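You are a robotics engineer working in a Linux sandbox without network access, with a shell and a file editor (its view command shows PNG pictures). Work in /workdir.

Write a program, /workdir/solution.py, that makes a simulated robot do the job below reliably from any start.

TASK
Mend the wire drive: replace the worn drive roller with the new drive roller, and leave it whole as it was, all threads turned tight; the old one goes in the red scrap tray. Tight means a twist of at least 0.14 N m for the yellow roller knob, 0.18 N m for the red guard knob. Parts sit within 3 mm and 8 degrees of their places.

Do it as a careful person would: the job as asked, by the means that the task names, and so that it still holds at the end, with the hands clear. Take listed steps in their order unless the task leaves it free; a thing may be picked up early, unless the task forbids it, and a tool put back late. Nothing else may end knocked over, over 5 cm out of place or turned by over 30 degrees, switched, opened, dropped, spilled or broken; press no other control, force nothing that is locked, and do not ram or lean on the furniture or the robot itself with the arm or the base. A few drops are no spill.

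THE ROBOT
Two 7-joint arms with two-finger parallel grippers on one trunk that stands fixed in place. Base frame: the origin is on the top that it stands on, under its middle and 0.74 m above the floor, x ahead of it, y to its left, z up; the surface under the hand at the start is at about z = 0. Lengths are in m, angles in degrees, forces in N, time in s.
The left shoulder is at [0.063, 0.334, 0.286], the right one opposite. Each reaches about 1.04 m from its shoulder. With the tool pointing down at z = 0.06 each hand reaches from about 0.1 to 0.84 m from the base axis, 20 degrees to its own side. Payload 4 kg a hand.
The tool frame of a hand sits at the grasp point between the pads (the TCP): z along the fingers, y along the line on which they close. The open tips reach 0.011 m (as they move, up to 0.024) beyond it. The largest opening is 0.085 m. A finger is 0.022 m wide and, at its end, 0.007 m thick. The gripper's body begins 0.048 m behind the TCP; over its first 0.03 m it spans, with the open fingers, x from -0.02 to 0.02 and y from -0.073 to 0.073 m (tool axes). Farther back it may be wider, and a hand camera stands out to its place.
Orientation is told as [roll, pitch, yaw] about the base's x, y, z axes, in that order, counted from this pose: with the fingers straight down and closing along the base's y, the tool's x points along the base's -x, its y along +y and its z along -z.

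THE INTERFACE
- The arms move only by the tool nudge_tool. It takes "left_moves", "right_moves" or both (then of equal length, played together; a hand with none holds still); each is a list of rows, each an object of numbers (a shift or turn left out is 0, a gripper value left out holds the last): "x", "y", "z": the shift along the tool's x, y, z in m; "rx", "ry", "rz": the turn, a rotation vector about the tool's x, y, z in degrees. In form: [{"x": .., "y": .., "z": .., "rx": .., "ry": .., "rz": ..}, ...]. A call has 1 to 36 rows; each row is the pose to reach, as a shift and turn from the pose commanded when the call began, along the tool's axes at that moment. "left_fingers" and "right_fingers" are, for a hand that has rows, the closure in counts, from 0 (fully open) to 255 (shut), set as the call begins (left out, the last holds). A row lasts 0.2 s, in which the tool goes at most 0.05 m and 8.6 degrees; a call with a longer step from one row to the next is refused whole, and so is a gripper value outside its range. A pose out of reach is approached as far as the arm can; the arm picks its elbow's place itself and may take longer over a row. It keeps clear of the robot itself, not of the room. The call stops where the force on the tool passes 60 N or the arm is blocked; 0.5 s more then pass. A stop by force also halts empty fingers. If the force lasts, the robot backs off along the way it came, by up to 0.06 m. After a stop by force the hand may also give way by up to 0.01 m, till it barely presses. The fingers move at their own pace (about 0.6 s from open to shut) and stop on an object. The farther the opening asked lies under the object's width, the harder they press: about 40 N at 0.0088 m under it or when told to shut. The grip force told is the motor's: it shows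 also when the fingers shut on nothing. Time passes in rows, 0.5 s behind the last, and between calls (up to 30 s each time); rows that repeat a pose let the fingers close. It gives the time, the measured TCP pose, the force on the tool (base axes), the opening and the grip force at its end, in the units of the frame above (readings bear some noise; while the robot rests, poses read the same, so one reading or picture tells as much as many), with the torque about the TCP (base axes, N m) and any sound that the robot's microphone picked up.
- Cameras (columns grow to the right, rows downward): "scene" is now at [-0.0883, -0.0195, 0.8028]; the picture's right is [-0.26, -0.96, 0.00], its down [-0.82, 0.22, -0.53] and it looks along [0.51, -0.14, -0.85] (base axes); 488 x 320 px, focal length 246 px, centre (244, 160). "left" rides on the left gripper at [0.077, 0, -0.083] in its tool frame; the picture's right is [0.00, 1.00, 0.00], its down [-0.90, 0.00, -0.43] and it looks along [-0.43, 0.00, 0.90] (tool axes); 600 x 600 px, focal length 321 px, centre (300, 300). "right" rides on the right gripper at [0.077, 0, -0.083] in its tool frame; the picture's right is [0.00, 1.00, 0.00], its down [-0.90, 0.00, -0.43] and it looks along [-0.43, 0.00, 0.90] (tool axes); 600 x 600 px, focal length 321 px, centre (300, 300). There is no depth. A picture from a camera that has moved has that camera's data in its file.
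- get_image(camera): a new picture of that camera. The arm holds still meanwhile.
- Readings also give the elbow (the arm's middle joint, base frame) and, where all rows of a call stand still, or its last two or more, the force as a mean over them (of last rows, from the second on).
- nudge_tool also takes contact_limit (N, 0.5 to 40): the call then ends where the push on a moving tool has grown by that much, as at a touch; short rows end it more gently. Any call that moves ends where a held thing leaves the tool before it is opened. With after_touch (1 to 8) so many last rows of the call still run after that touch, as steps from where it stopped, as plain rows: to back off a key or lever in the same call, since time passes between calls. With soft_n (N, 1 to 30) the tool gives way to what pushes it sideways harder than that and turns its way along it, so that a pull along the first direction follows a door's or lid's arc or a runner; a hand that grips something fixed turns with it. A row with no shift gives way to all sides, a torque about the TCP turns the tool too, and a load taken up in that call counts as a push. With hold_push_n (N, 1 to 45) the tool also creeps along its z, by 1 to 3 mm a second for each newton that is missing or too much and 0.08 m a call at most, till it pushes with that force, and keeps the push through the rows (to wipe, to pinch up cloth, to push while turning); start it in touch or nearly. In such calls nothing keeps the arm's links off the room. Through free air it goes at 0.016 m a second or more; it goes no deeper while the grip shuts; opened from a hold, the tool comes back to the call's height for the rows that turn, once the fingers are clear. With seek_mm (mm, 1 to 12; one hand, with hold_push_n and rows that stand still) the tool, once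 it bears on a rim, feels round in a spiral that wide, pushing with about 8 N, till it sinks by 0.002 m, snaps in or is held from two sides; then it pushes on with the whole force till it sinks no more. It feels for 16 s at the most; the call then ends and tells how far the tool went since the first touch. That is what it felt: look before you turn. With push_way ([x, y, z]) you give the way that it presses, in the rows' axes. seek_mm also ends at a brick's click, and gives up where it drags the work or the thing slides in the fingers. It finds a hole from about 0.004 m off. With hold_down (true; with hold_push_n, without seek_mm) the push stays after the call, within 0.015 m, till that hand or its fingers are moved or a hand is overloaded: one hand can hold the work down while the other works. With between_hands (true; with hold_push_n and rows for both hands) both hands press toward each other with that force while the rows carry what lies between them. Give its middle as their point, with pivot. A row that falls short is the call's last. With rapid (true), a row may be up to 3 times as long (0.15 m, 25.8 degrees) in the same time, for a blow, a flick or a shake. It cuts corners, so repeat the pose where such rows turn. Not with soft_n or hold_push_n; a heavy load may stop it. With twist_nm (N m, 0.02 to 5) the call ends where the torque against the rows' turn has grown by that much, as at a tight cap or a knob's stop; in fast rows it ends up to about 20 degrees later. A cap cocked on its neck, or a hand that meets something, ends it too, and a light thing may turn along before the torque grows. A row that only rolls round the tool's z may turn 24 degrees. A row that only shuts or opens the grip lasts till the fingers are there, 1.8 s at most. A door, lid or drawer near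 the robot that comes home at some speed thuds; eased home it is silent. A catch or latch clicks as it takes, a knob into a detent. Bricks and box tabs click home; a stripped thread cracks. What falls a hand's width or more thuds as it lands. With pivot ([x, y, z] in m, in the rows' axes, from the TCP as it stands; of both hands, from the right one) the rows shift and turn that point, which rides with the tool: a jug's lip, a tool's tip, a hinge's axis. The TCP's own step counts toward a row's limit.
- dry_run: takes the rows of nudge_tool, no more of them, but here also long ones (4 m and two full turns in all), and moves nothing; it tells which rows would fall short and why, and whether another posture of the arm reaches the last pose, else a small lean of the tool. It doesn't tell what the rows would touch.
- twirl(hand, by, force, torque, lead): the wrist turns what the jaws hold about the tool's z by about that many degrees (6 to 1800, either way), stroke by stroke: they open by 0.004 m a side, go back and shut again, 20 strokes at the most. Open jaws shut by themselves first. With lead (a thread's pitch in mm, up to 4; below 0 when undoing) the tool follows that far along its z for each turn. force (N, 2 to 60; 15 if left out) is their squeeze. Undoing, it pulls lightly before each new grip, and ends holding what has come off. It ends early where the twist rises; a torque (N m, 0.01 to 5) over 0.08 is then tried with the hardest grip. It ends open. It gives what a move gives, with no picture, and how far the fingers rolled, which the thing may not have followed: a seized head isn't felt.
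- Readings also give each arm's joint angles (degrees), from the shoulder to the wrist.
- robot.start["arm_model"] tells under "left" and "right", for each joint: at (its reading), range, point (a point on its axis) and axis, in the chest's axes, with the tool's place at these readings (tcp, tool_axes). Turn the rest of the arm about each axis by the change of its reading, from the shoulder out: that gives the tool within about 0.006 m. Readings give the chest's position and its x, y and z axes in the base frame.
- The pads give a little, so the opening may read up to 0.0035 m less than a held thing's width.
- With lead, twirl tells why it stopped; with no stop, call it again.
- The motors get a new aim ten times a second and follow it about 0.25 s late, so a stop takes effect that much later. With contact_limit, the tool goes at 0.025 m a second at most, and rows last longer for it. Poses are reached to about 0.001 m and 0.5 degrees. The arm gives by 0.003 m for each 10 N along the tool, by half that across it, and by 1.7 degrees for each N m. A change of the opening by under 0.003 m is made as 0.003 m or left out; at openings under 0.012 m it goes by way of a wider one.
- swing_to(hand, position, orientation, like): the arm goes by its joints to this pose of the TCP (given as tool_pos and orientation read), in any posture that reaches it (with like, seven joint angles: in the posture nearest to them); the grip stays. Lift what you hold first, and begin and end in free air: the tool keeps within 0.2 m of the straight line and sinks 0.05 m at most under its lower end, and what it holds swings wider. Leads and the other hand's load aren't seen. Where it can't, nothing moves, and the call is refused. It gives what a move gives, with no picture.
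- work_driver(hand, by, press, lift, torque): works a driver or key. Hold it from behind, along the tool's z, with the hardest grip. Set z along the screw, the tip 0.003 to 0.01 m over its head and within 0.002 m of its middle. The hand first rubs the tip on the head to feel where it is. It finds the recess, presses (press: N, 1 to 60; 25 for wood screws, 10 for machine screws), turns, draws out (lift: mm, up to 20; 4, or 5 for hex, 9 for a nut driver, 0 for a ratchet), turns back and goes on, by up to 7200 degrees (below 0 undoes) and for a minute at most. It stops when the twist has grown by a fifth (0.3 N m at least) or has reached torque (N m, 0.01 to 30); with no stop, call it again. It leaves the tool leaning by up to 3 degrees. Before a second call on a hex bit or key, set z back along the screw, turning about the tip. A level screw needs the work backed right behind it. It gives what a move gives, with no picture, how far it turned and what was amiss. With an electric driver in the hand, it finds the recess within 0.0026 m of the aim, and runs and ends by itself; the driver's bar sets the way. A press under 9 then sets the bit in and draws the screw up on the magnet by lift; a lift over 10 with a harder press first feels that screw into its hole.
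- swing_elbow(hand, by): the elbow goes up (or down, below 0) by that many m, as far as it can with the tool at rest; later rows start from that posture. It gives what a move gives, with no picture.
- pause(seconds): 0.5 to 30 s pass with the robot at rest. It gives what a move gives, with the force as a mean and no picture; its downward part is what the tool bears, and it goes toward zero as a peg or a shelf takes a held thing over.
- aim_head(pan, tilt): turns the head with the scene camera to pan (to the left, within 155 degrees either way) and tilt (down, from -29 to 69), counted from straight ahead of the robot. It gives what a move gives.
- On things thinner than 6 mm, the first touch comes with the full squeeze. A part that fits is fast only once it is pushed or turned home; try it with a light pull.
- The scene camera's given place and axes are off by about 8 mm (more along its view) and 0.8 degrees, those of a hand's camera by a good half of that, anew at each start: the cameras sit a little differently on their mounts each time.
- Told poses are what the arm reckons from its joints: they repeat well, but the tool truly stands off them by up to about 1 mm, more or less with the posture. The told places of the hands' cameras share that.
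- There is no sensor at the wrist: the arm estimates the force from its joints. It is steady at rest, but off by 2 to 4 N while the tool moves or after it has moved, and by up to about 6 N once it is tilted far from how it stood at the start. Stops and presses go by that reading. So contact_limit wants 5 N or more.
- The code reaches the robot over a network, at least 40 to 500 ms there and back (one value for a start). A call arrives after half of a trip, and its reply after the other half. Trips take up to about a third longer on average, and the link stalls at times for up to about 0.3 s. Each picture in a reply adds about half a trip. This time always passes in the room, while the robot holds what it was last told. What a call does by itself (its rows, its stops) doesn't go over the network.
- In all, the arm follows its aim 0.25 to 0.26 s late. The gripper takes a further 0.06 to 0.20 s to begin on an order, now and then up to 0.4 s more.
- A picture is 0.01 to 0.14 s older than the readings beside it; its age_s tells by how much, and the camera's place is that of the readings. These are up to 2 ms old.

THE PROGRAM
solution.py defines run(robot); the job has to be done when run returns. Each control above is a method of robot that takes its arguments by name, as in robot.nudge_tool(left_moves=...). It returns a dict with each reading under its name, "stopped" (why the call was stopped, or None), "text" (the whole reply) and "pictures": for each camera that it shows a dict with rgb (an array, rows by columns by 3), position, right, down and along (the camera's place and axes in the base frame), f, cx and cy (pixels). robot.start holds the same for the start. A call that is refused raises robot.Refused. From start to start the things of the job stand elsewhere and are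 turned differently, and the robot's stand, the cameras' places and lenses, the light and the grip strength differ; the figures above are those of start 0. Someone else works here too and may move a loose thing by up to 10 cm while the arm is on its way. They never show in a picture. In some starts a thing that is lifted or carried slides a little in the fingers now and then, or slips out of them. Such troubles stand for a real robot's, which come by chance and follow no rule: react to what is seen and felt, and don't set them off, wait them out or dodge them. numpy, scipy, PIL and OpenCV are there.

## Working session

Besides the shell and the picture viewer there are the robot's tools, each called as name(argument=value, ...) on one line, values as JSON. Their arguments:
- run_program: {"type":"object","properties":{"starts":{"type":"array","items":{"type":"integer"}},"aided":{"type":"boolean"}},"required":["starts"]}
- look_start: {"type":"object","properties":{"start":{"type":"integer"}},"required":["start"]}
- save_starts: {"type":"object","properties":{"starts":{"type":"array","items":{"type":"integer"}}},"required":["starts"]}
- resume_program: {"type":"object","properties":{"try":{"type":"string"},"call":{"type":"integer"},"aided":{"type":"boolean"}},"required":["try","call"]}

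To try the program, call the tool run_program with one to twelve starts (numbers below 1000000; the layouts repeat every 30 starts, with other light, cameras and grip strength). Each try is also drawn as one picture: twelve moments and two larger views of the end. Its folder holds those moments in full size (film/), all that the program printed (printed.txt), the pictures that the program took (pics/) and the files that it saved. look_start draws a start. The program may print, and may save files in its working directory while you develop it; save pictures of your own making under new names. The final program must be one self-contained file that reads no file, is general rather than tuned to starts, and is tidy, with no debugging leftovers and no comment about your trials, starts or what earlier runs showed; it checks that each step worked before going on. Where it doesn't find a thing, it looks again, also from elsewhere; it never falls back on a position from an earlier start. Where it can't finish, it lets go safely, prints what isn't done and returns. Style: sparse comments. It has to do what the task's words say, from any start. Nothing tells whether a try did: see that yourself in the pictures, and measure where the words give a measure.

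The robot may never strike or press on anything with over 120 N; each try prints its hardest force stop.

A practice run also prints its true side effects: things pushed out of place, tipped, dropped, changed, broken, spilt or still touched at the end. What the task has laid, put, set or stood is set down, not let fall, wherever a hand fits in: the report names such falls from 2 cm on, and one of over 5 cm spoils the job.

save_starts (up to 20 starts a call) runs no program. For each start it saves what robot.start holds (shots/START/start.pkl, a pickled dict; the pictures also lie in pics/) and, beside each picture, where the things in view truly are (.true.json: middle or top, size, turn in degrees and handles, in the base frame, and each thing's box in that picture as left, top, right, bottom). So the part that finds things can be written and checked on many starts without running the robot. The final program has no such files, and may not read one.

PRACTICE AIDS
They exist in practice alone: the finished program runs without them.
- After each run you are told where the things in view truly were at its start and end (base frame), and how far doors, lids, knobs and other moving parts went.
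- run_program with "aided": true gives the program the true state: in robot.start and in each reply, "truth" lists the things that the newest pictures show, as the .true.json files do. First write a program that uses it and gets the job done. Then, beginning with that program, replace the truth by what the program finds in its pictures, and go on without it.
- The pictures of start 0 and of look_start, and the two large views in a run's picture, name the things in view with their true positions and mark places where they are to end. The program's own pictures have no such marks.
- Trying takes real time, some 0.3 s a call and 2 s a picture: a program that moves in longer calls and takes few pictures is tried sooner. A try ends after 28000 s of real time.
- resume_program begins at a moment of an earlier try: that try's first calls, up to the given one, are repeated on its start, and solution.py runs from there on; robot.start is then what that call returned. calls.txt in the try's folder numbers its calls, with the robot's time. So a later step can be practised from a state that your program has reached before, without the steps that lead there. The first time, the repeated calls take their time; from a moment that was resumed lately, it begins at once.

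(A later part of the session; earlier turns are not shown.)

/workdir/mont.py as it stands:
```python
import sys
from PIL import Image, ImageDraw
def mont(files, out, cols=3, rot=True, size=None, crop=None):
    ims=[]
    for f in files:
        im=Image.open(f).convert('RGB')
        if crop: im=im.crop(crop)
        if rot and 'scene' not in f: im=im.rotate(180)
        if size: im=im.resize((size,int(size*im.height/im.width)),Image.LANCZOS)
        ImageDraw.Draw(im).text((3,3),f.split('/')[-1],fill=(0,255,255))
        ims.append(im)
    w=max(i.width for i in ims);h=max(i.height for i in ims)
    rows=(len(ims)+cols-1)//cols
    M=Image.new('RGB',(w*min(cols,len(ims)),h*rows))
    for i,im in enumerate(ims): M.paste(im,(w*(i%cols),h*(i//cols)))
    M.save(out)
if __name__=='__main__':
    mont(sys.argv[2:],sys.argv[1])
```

View /workdir/view/a.png

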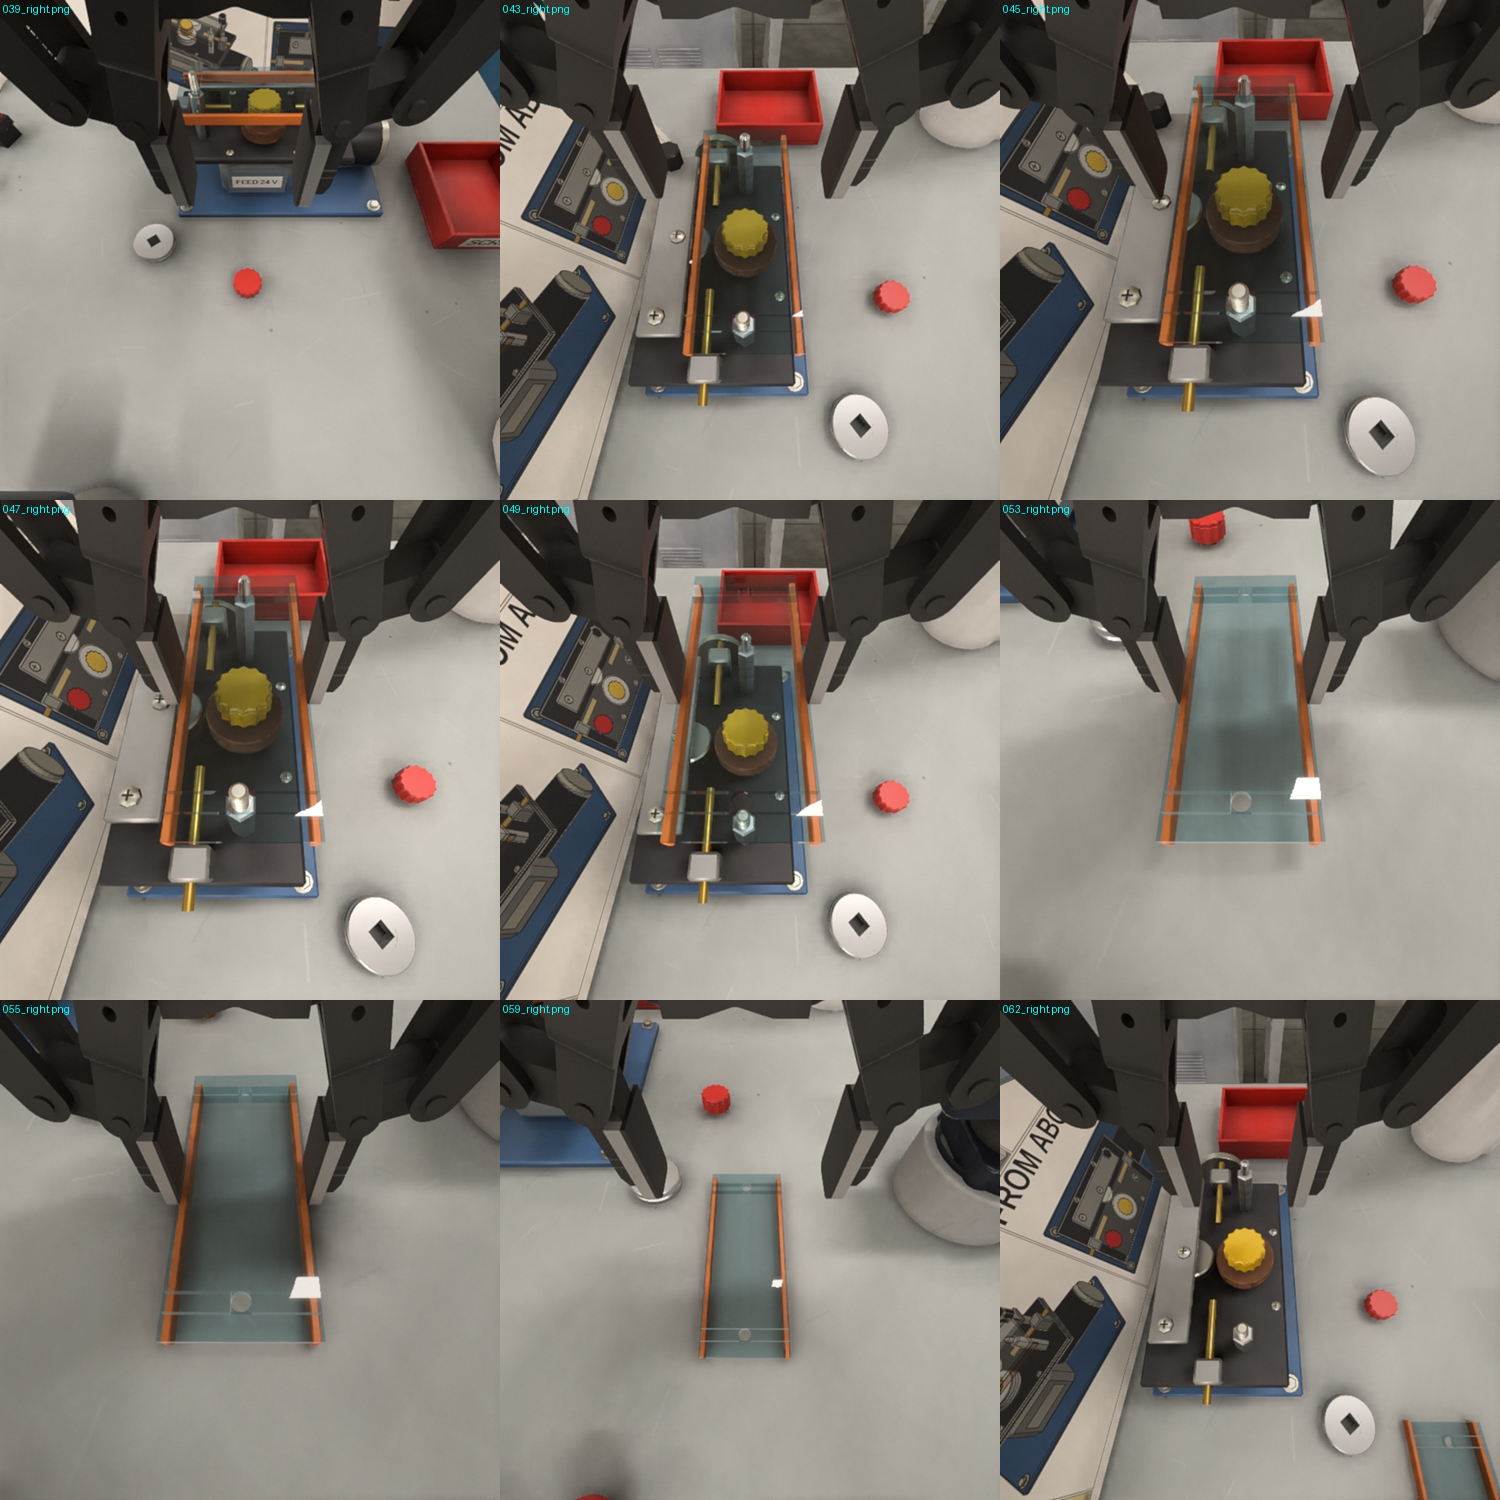

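View /workdir/view/b.png

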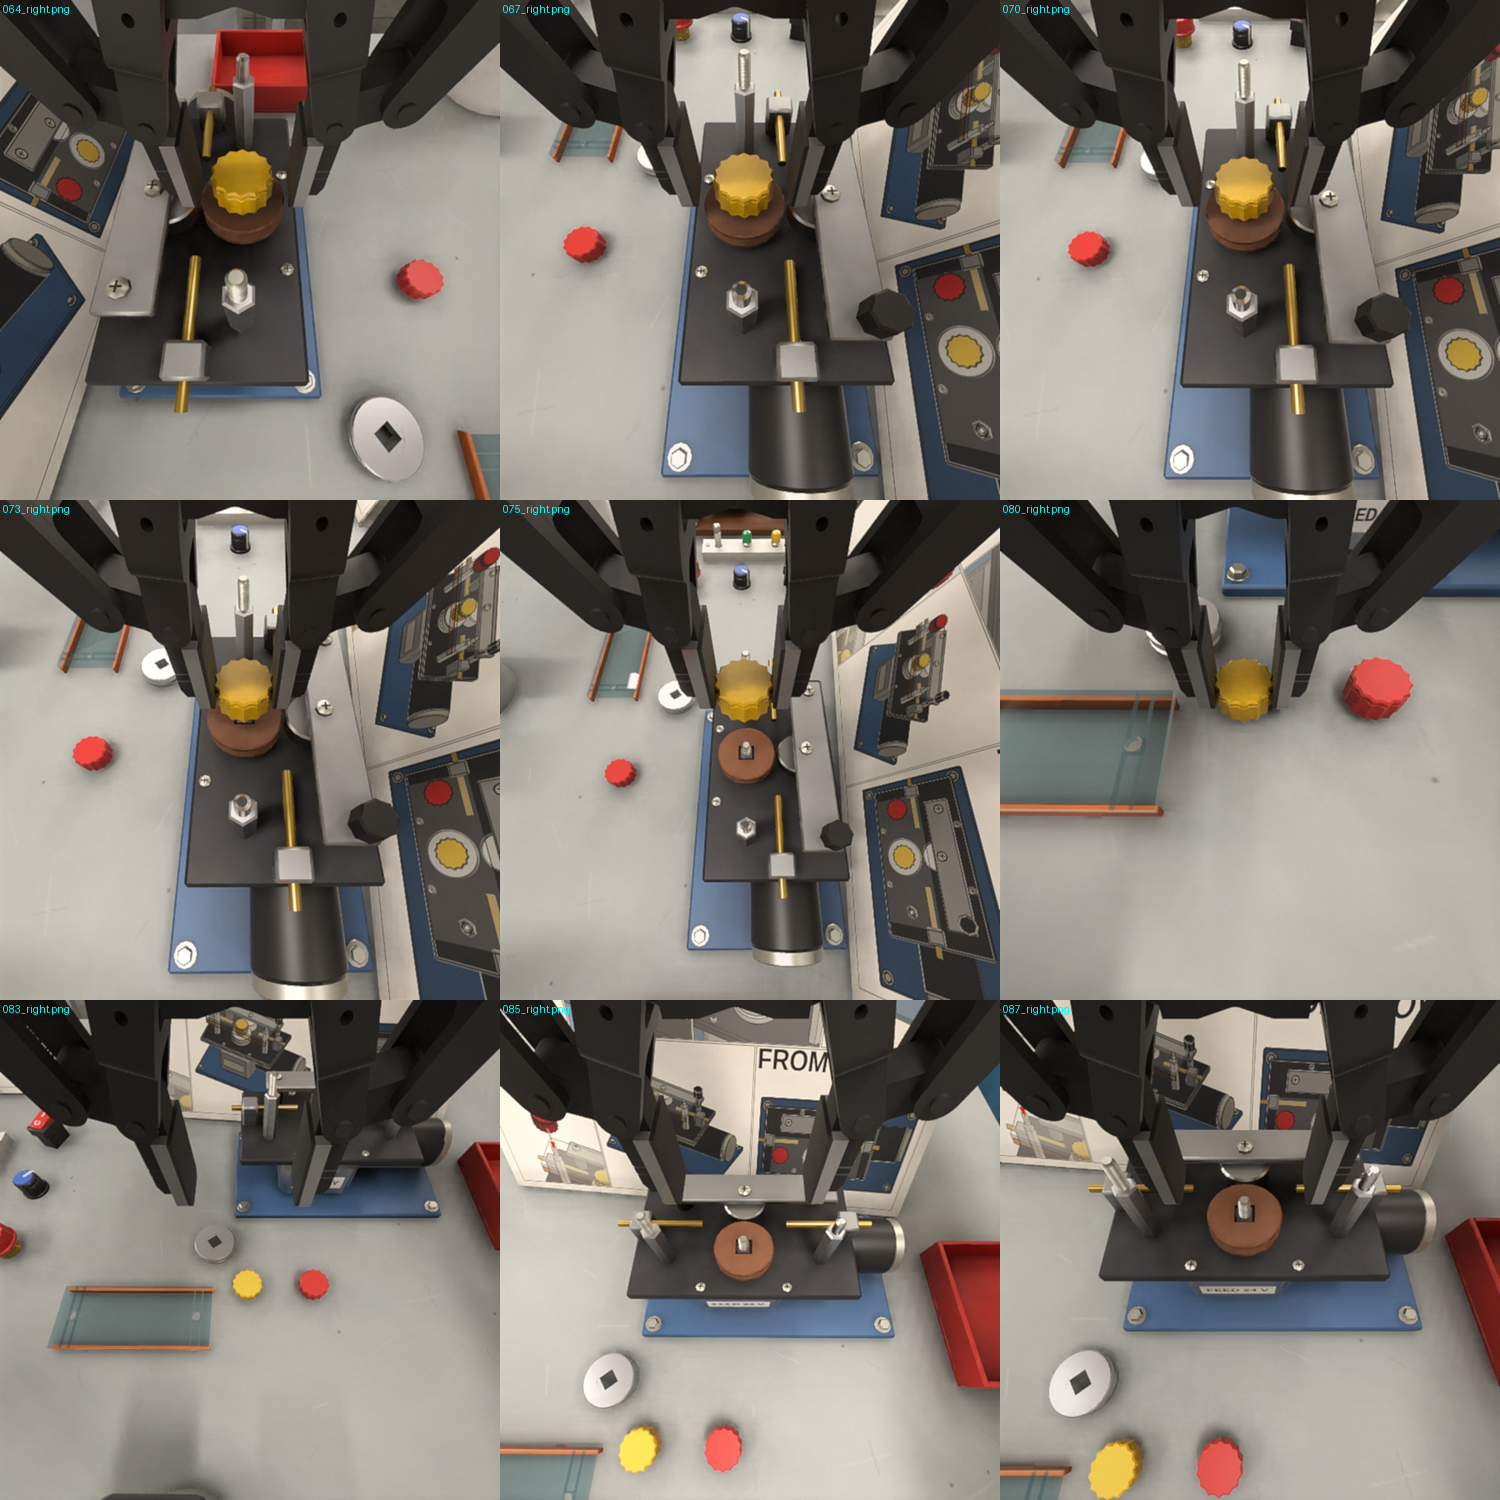

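View /workdir/view/c.png

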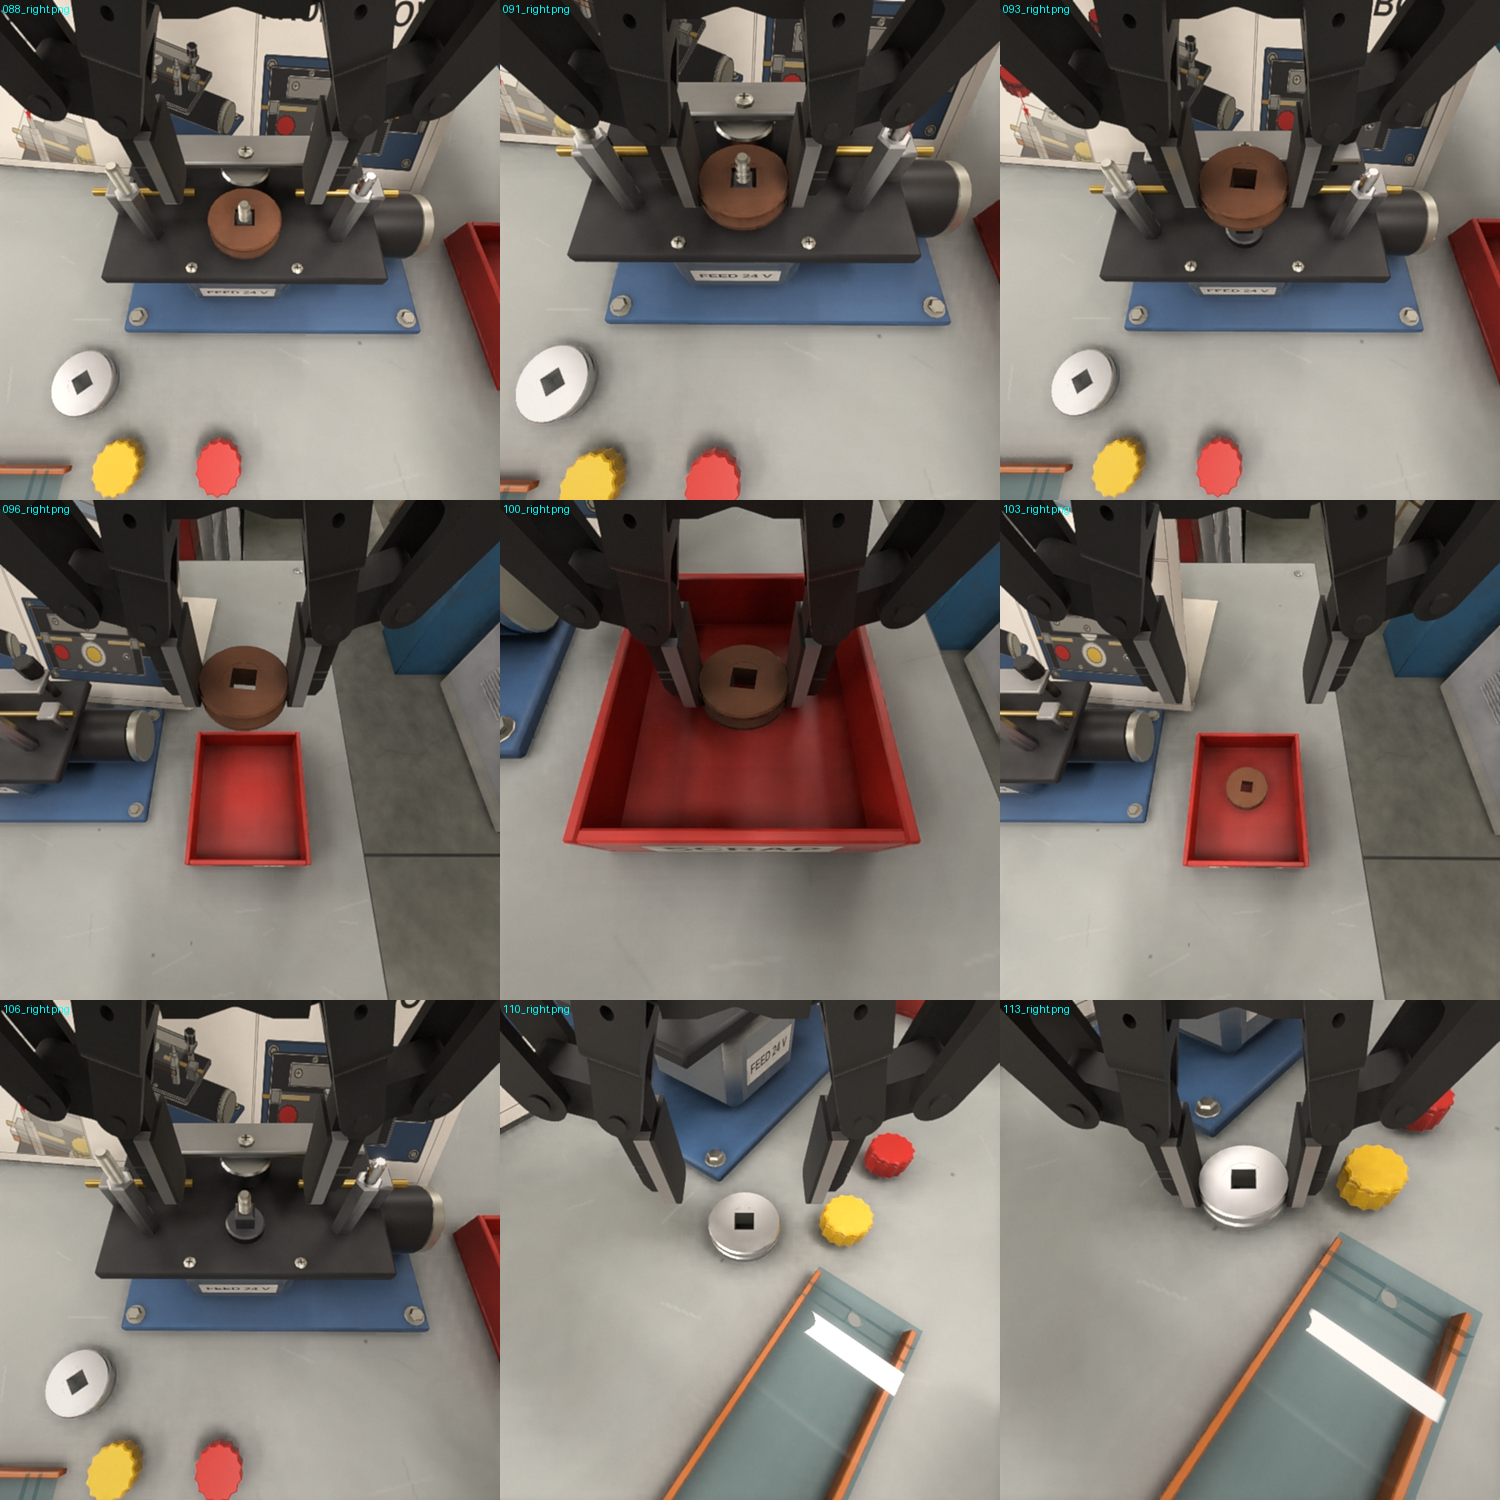

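```bash
cd /workdir && cut -c1-260 runs/009_start0/printed.txt | head -70; tail -40 runs/009_start0/solution.py | tail -28
```

```text
go 537.0 [0.325, -0.1149, 0.1107] [0.4, 0.1, 0.4] F [-2.1, -0.9, 0.0] T [0.16, -0.19, 0.08] w 0.0517 0.0 J [27, 23, -15, 122, 9, 36, 132] None
go 538.0 [0.3253, -0.1146, 0.1302] [-0.1, 0.2, 0.0] F [-1.2, -1.0, -1.3] T [0.31, -0.12, -0.08] w 0.0517 0.1 J [27, 21, -16, 120, 8, 40, 132] None
    truth new drive roller [0.325, -0.115, 0.082] 90.0 0
go 539.1 [0.325, -0.1145, 0.1812] [0.1, -0.1, 0.0] F [-1.2, -2.8, 1.3] T [0.39, -0.13, -0.08] w 0.0517 0.0 J [24, 15, -18, 116, 6, 50, 135] None
go 542.1 [0.1996, -0.0409, 0.1787] [0.2, -0.2, -90.1] F [-0.1, -2.9, 0.3] T [0.55, 0.09, 0.04] w 0.0416 0.0 J [56, 12, -10, 120, 3, 48, 22] None
go 543.4 [0.1976, -0.0411, 0.0596] [0.1, 0.0, -90.0] F [0.2, -2.8, 2.3] T [0.52, 0.12, 0.03] w 0.0416 0.1 J [60, 28, -6, 129, 7, 23, 19] None
go 545.0 [0.1992, -0.0411, 0.0277] [-0.4, 0.1, -90.0] F [0.5, -3.3, 0.4] T [0.64, 0.26, -0.01] w 0.0416 0.0 J [60, 33, -5, 130, 8, 17, 19] None
go 546.2 [0.1992, -0.0411, 0.0279] [-0.4, 0.1, -90.0] F [0.4, -3.2, 0.8] T [0.64, 0.24, -0.01] w 0.0265 39.6 J [60, 33, -5, 130, 8, 17, 19] None
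    truth yellow roller knob [0.199, -0.041, 0.009] -171.0 0
go 547.8 [0.1991, -0.0411, 0.1801] [0.2, -0.3, -90.0] F [-0.3, -0.3, -0.7] T [0.18, 0.12, -0.13] w 0.0265 40.5 J [58, 12, -8, 119, 2, 49, 23] None
go 550.8 [0.3247, -0.1149, 0.1794] [0.2, 0.1, 0.0] F [-1.0, -1.6, 1.8] T [0.27, -0.04, 0.01] w 0.026 39.6 J [23, 15, -19, 116, 6, 50, 134] None
go 551.7 [0.3247, -0.1154, 0.1394] [0.1, 0.1, -0.1] F [-0.3, -1.4, -0.2] T [0.23, 0.09, 0.12] w 0.026 39.9 J [26, 20, -16, 120, 8, 42, 133] None
    truth yellow roller knob [0.325, -0.116, 0.113] -75.0 0
go 553.5 [0.325, -0.1148, 0.1297] [0.1, 0.1, -0.1] F [-1.2, -2.1, 1.6] T [0.32, -0.1, 0.09] w 0.026 39.1 J [26, 21, -16, 120, 8, 40, 132] stopped in row 5 (right hand): the force on the tool changed by as much as was asked; the commanded pose now lies on the r
    | stopped in row 5 (right hand): the force on the tool changed by as much as was asked; the commanded pose now lies on the row's line, as far along as the tool got
    truth yellow roller knob [0.325, -0.115, 0.103] -75.0 0
twirl 604.0 [0.3249, -0.1148, 0.1278] [0.0, -0.2, 179.7] F [-2.5, -2.1, 1.8] T [0.29, -0.19, 0.0] w 0.0393 0.0 J [45, 20, 8, 121, -5, 39, -34] None
    | fingers rolled: 720.0
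    | strokes: 5
    truth yellow roller knob [0.325, -0.115, 0.101] -76.0 0
twirl 655.6 [0.3261, -0.1151, 0.125] [0.5, -0.2, -0.7] F [-2.0, -0.7, -1.2] T [0.26, -0.17, -0.06] w 0.0393 0.1 J [86, 32, 67, 123, -40, 50, -175] None
    | fingers rolled: 720.0
    | strokes: 5
    truth yellow roller knob [0.325, -0.115, 0.099] -76.0 0
twirl 724.6 [0.3249, -0.115, 0.1233] [-0.7, -0.3, 66.0] F [-3.1, -1.1, 1.0] T [0.18, -0.33, 0.04] w 0.0393 0.2 J [79, 26, 53, 123, -30, 44, -120] the twist at the wrist rose to the torque asked for
    | fingers rolled: 683.0
    | strokes: 6
    | stopped: the twist at the wrist rose to the torque asked for
    truth yellow roller knob [0.325, -0.115, 0.097] -70.0 0
        for l in r['text'].split('\n'):
            if not l.startswith(('t:','left_','right_','chest','head pan','left joints','right joints')): print('    |',l)
    def pic(s,*names):
        r=s.robot.get_image(camera=s.side)
        for t in r.get('truth',[]):
            if any(n in t['name'] for n in names) and 'centre' in t: print('    truth',t['name'],t['centre'],t['yaw'],t['tilt'])
        return r['pictures'][s.side]
def run(robot):
    L, A = Arm(robot,'left'), Arm(robot,'right')
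    A.grip(counts(0.052))
    A.go([0.325,-0.115,0.13],(0,0,0),step=0.01)
    A.pic('new')
    A.go([0.325,-0.115,0.18],(0,0,0))
    A.go([0.199,-0.041,0.18],(0,0,-90),fingers=counts(0.042))
    A.go([0.199,-0.041,0.06],(0,0,-90))
    A.go([0.199,-0.041,0.0275],(0,0,-90),step=0.01,hold=1)
    A.grip(255)
    A.pic('yellow r')
    A.go([0.199,-0.041,0.18],(0,0,-90))
    A.go([0.325,-0.115,0.18],(0,0,0))
    A.go([0.325,-0.115,0.14],(0,0,0),hold=1)
    A.pic('yellow r')
    A.go([0.325,-0.115,0.11],(0,0,0),step=0.003,contact_limit=6)
    A.pic('yellow r')
    for i in range(6):
        r=A.call('twirl',by=720,force=30,lead=1.0,torque=0.2)
        A.pic('yellow r')
        if r['stopped']: break
```

```bash
cd /workdir && cut -c1-200 runs/010_start0/printed.txt | grep -v truth | head -60; tail -22 runs/010_start0/solution.py; cut -c1-200 runs/011_start3/printed.txt | head -24
```

```text
open 0.2 Tz 0.13 w 0.0393 knob -76.0 0.097 []
shut 0.2 Tz 0.11 w 0.026 knob -76.0 0.097 []
0 -2.2 Tz 0.27 w 0.026 knob -78.0 0.097 []
1 -5.4 Tz 0.35 w 0.026 knob -81.0 0.097 []
2 -8.1 Tz 0.56 w 0.0265 knob -81.0 0.097 []
3 -10.7 Tz 0.72 w 0.0265 knob -81.0 0.097 []
4 -14.1 Tz 0.56 w 0.0269 knob -81.0 0.097 []
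5 -17.1 Tz 0.5 w 0.0269 knob -81.0 0.097 []
6 -20.1 Tz 0.42 w 0.0269 knob -81.0 0.097 []
7 -23.2 Tz 0.33 w 0.0269 knob -81.0 0.097 []
8 -26.4 Tz 0.3 w 0.0269 knob -81.0 0.097 []
9 -29.6 Tz 0.19 w 0.0269 knob -81.0 0.097 []
10 -32.5 Tz 0.1 w 0.0265 knob -81.0 0.097 []
11 -35.2 Tz 0.31 w 0.026 knob -81.0 0.097 []
12 -38.2 Tz 0.46 w 0.0265 knob -81.0 0.097 []
13 -40.7 Tz 0.52 w 0.0265 knob -81.0 0.097 []
14 -44.0 Tz 0.43 w 0.0269 knob -81.0 0.097 []
15 -47.1 Tz 0.41 w 0.0269 knob -81.0 0.097 []
16 -50.3 Tz 0.32 w 0.0269 knob -81.0 0.097 []
17 -53.4 Tz 0.21 w 0.0269 knob -81.0 0.097 []
18 -56.3 Tz 0.22 w 0.0269 knob -81.0 0.097 []
19 -59.4 Tz 0.19 w 0.0269 knob -81.0 0.097 []
20 -62.7 Tz 0.15 w 0.0265 knob -81.0 0.097 []
21 -65.5 Tz 0.34 w 0.026 knob -81.0 0.097 []
22 -68.0 Tz 0.45 w 0.026 knob -81.0 0.097 []
23 -70.7 Tz 0.63 w 0.0265 knob -81.0 0.097 []
24 -73.8 Tz 0.49 w 0.0269 knob -81.0 0.097 []
25 -77.1 Tz 0.39 w 0.0269 knob -81.0 0.097 []
26 -80.3 Tz 0.35 w 0.0269 knob -81.0 0.097 []
27 -83.1 Tz 0.26 w 0.0269 knob -81.0 0.097 []
28 -86.5 Tz 0.16 w 0.0269 knob -81.0 0.097 []
29 -89.5 Tz 0.12 w 0.0269 knob -81.0 0.097 []
30 -92.5 Tz 0.02 w 0.0265 knob -81.0 0.097 []
31 -95.4 Tz 0.16 w 0.026 knob -81.0 0.097 []
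32 -98.0 Tz 0.38 w 0.026 knob -81.0 0.097 []
33 -100.6 Tz 0.51 w 0.0265 knob -81.0 0.097 []
34 -103.9 Tz 0.4 w 0.0269 knob -81.0 0.097 []
35 -107.3 Tz 0.37 w 0.0269 knob -81.0 0.097 []
36 -110.4 Tz 0.34 w 0.0269 knob -81.0 0.097 []
37 -113.2 Tz 0.31 w 0.0269 knob -81.0 0.097 []
38 -116.4 Tz 0.26 w 0.0269 knob -81.0 0.097 []
39 -119.7 Tz 0.22 w 0.0269 knob -81.0 0.097 []
        print(tag, r['t'], r[k+'_tool_pos'], r[k+'_orientation'], 'F', r[k+'_ft_force'], 'T', r[k+'_ft_torque'], 'w', r[k+'_width'], r[k+'_grasp_force'], 'J', [round(a) for a in r[k+'_joint angles']], r['stopped'])
        for l in r['text'].split('\n'):
            if not l.startswith(('t:','left_','right_','chest','head pan','left joints','right joints')): print('    |',l)
    def pic(s,*names):
        r=s.robot.get_image(camera=s.side)
        for t in r.get('truth',[]):
            if any(n in t['name'] for n in names) and 'centre' in t: print('    truth',t['name'],t['centre'],t['yaw'],t['tilt'])
        return r['pictures'][s.side]
def run(robot):
    L, A = Arm(robot,'left'), Arm(robot,'right')
    A.say=lambda t:None
    A.go([0.325,-0.115,0.18],(0,0,66))
    A.call('swing_to',position=[0.325,-0.115,0.18],orientation=[0,0,0],like=[39,15,0,100,0,60,141])
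    A.go([0.325,-0.115,0.115],(0,0,0),step=0.01,hold=2)
    def rep(tag):
        r=A.r
        t=[t for t in robot.get_image(camera='right')['truth'] if 'yellow r' in t['name']][0]
        extra=[l for l in r['text'].split('\n') if not l.startswith(('t:','left_','right_','chest','head pan','left joints','right joints'))]
        print(tag,r['right_orientation'][2],'Tz',r['right_ft_torque'][2],'w',r['right_width'],'knob',t['yaw'],t['centre'][2],extra)
    rep('open'); A.grip(255); rep('shut')
    for k in range(40):
        A.nudge([{'rz':1.5},{'rz':3},{'rz':3},{'rz':3}]); rep(k)
go 5.6 [0.3789, 0.3304, 0.4003] [-0.3, -0.1, -0.1] F [-0.5, 0.6, 0.0] T [-0.08, -0.19, -0.03] w 0.0851 0.0 J [-66, 28, -103, 87, 27, 98, 146] None
swing_to 22.5 [0.325, -0.1653, 0.3204] [0.1, -0.1, -0.1] F [1.1, -1.0, 0.5] T [0.23, -0.07, 0.04] w 0.0851 0.0 J [16, 1, -16, 103, 0, 76, 148] None
go 24.0 [0.3243, -0.1652, 0.2798] [0.1, -0.1, -0.1] F [1.1, 0.0, 1.7] T [-0.08, 0.13, 0.04] w 0.0851 0.0 J [16, 3, -16, 109, 1, 68, 147] None
go 25.9 [0.3246, -0.1099, 0.2194] [-0.4, 0.2, 0.3] F [1.0, -0.7, 0.6] T [0.13, 0.07, -0.16] w 0.0851 0.1 J [23, 12, -20, 111, 5, 58, 135] None
go 27.6 [0.3257, -0.1101, 0.1553] [0.4, 0.0, -0.2] F [0.7, -1.2, 1.5] T [0.12, 0.06, -0.14] w 0.0851 0.0 J [24, 18, -19, 118, 8, 45, 132] None
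go 31.4 [0.3252, -0.1097, 0.1549] [-0.1, 0.1, -89.8] F [0.7, -0.2, -0.1] T [-0.05, 0.07, -0.08] w 0.0851 0.0 J [41, 17, 2, 118, -1, 45, 52] None
go 35.1 [0.3245, -0.1096, 0.1548] [0.4, 0.3, -179.0] F [-0.6, 0.1, -1.3] T [-0.2, -0.24, -0.12] w 0.0851 0.0 J [58, 18, 23, 119, -9, 45, -29] None
go 37.1 [0.3251, -0.1107, 0.2401] [-0.1, -0.4, -179.1] F [1.3, -0.4, -0.1] T [-0.08, 0.12, -0.13] w 0.0851 0.1 J [59, 10, 23, 110, -5, 62, -33] None
go 39.6 [0.3256, -0.1701, 0.2001] [0.4, 0.1, -135.0] F [-0.1, 1.8, 0.9] T [-0.38, -0.07, -0.05] w 0.0851 0.0 J [48, 8, 19, 120, -3, 52, 18] None
go 42.1 [0.3248, -0.1102, 0.2404] [0.0, 0.0, -90.0] F [0.5, -1.4, 0.2] T [0.11, -0.07, 0.0] w 0.0851 0.2 J [48, 9, 10, 110, -2, 61, 53] None
go 44.1 [0.3252, -0.1645, 0.1544] [0.0, 0.0, -90.0] F [0.0, -1.9, 0.6] T [0.26, -0.09, 0.04] w 0.0851 0.1 J [44, 14, 14, 124, -5, 43, 64] None
go 47.8 [0.3547, -0.1646, 0.17] [0.2, 0.2, -0.1] F [-0.7, 0.6, 1.2] T [-0.16, -0.04, -0.04] w 0.0851 0.0 J [26, 15, -3, 118, 1, 47, 150] None
go 50.2 [0.2703, -0.0002, 0.2999] [0.1, 0.0, -0.1] F [0.5, 0.0, 0.5] T [-0.07, 0.18, -0.03] w 0.0851 0.2 J [47, 13, -13, 94, 3, 74, 119] None
go 52.7 [0.2997, -0.2502, 0.3007] [0.2, 0.0, -0.1] F [2.1, -0.7, -0.4] T [0.16, 0.32, 0.0] w 0.0851 0.0 J [23, -7, 4, 114, 0, 73, 161] None
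go 56.3 [0.2692, 0.0003, 0.2979] [0.2, -0.4, -89.7] F [0.6, -0.9, -1.0] T [0.12, 0.17, -0.16] w 0.0851 0.1 J [50, 13, -10, 94, 3, 74, 30] None
{'stopped': None, 'text': 'every row is in reach', 'every row is in reach': '', 'pictures': {}}
go 58.4 [0.2368, -0.0818, 0.1705] [-0.3, 0.1, -90.1] F [-0.4, -1.2, -0.2] T [0.13, -0.03, -0.07] w 0.0851 0.1 J [46, 11, -10, 123, 2, 46, 33] None
go 59.8 [0.2372, -0.0807, 0.1696] [0.2, 0.0, -90.1] F [0.8, -1.7, 0.1] T [0.29, 0.03, -0.1] w 0.0851 0.0 J [46, 11, -10, 123, 3, 46, 32] None
go 60.8 [0.2372, -0.0803, 0.1707] [0.2, 0.0, -90.1] F [0.5, -2.0, -0.6] T [0.34, -0.01, -0.18] w 0.0851 0.1 J [46, 11, -10, 123, 3, 46, 32] None
go 61.9 [0.2369, -0.0815, 0.1697] [-0.3, 0.1, -89.6] F [0.8, -1.8, 0.7] T [0.08, -0.02, -0.14] w 0.0851 0.1 J [46, 11, -10, 123, 2, 46, 34] None
go 63.0 [0.2368, -0.0815, 0.1697] [0.2, 0.0, -90.1] F [-0.2, -2.2, 0.3] T [0.26, -0.07, -0.2] w 0.0851 0.1 J [46, 11, -10, 123, 3, 46, 32] None
go 64.0 [0.2369, -0.0814, 0.1698] [0.2, 0.0, -90.1] F [-0.2, -2.2, 0.3] T [0.25, -0.08, -0.19] w 0.0851 0.0 J [46, 11, -10, 123, 3, 46, 32] None
go 65.1 [0.2364, -0.0808, 0.1697] [0.2, 0.0, -90.1] F [0.3, -1.4, 0.2] T [0.11, -0.07, -0.18] w 0.0851 0.1 J [46, 11, -10, 123, 3, 46, 32] None
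go 66.2 [0.2365, -0.0807, 0.1698] [0.2, 0.0, -90.1] F [0.3, -1.4, 0.2] T [0.13, -0.07, -0.19] w 0.0851 0.1 J [46, 11, -10, 123, 3, 46, 32] None
```

```bash
cd /workdir && python -c "
from mont import mont
import glob
fs=[]
for s in (3,6,10,17,22):
    f=sorted(glob.glob(f'runs/011_start{s}/pics/*_right.png'))
    fs+= [f[1],f[11],f[13]]
mont(fs[:9],'view/a.png',cols=3,size=500)
mont([f'shots/{s}/pics/000_right.png' for s in range(30)],'view/b.png',cols=6,size=260)
"
```

```text
(no output)
```

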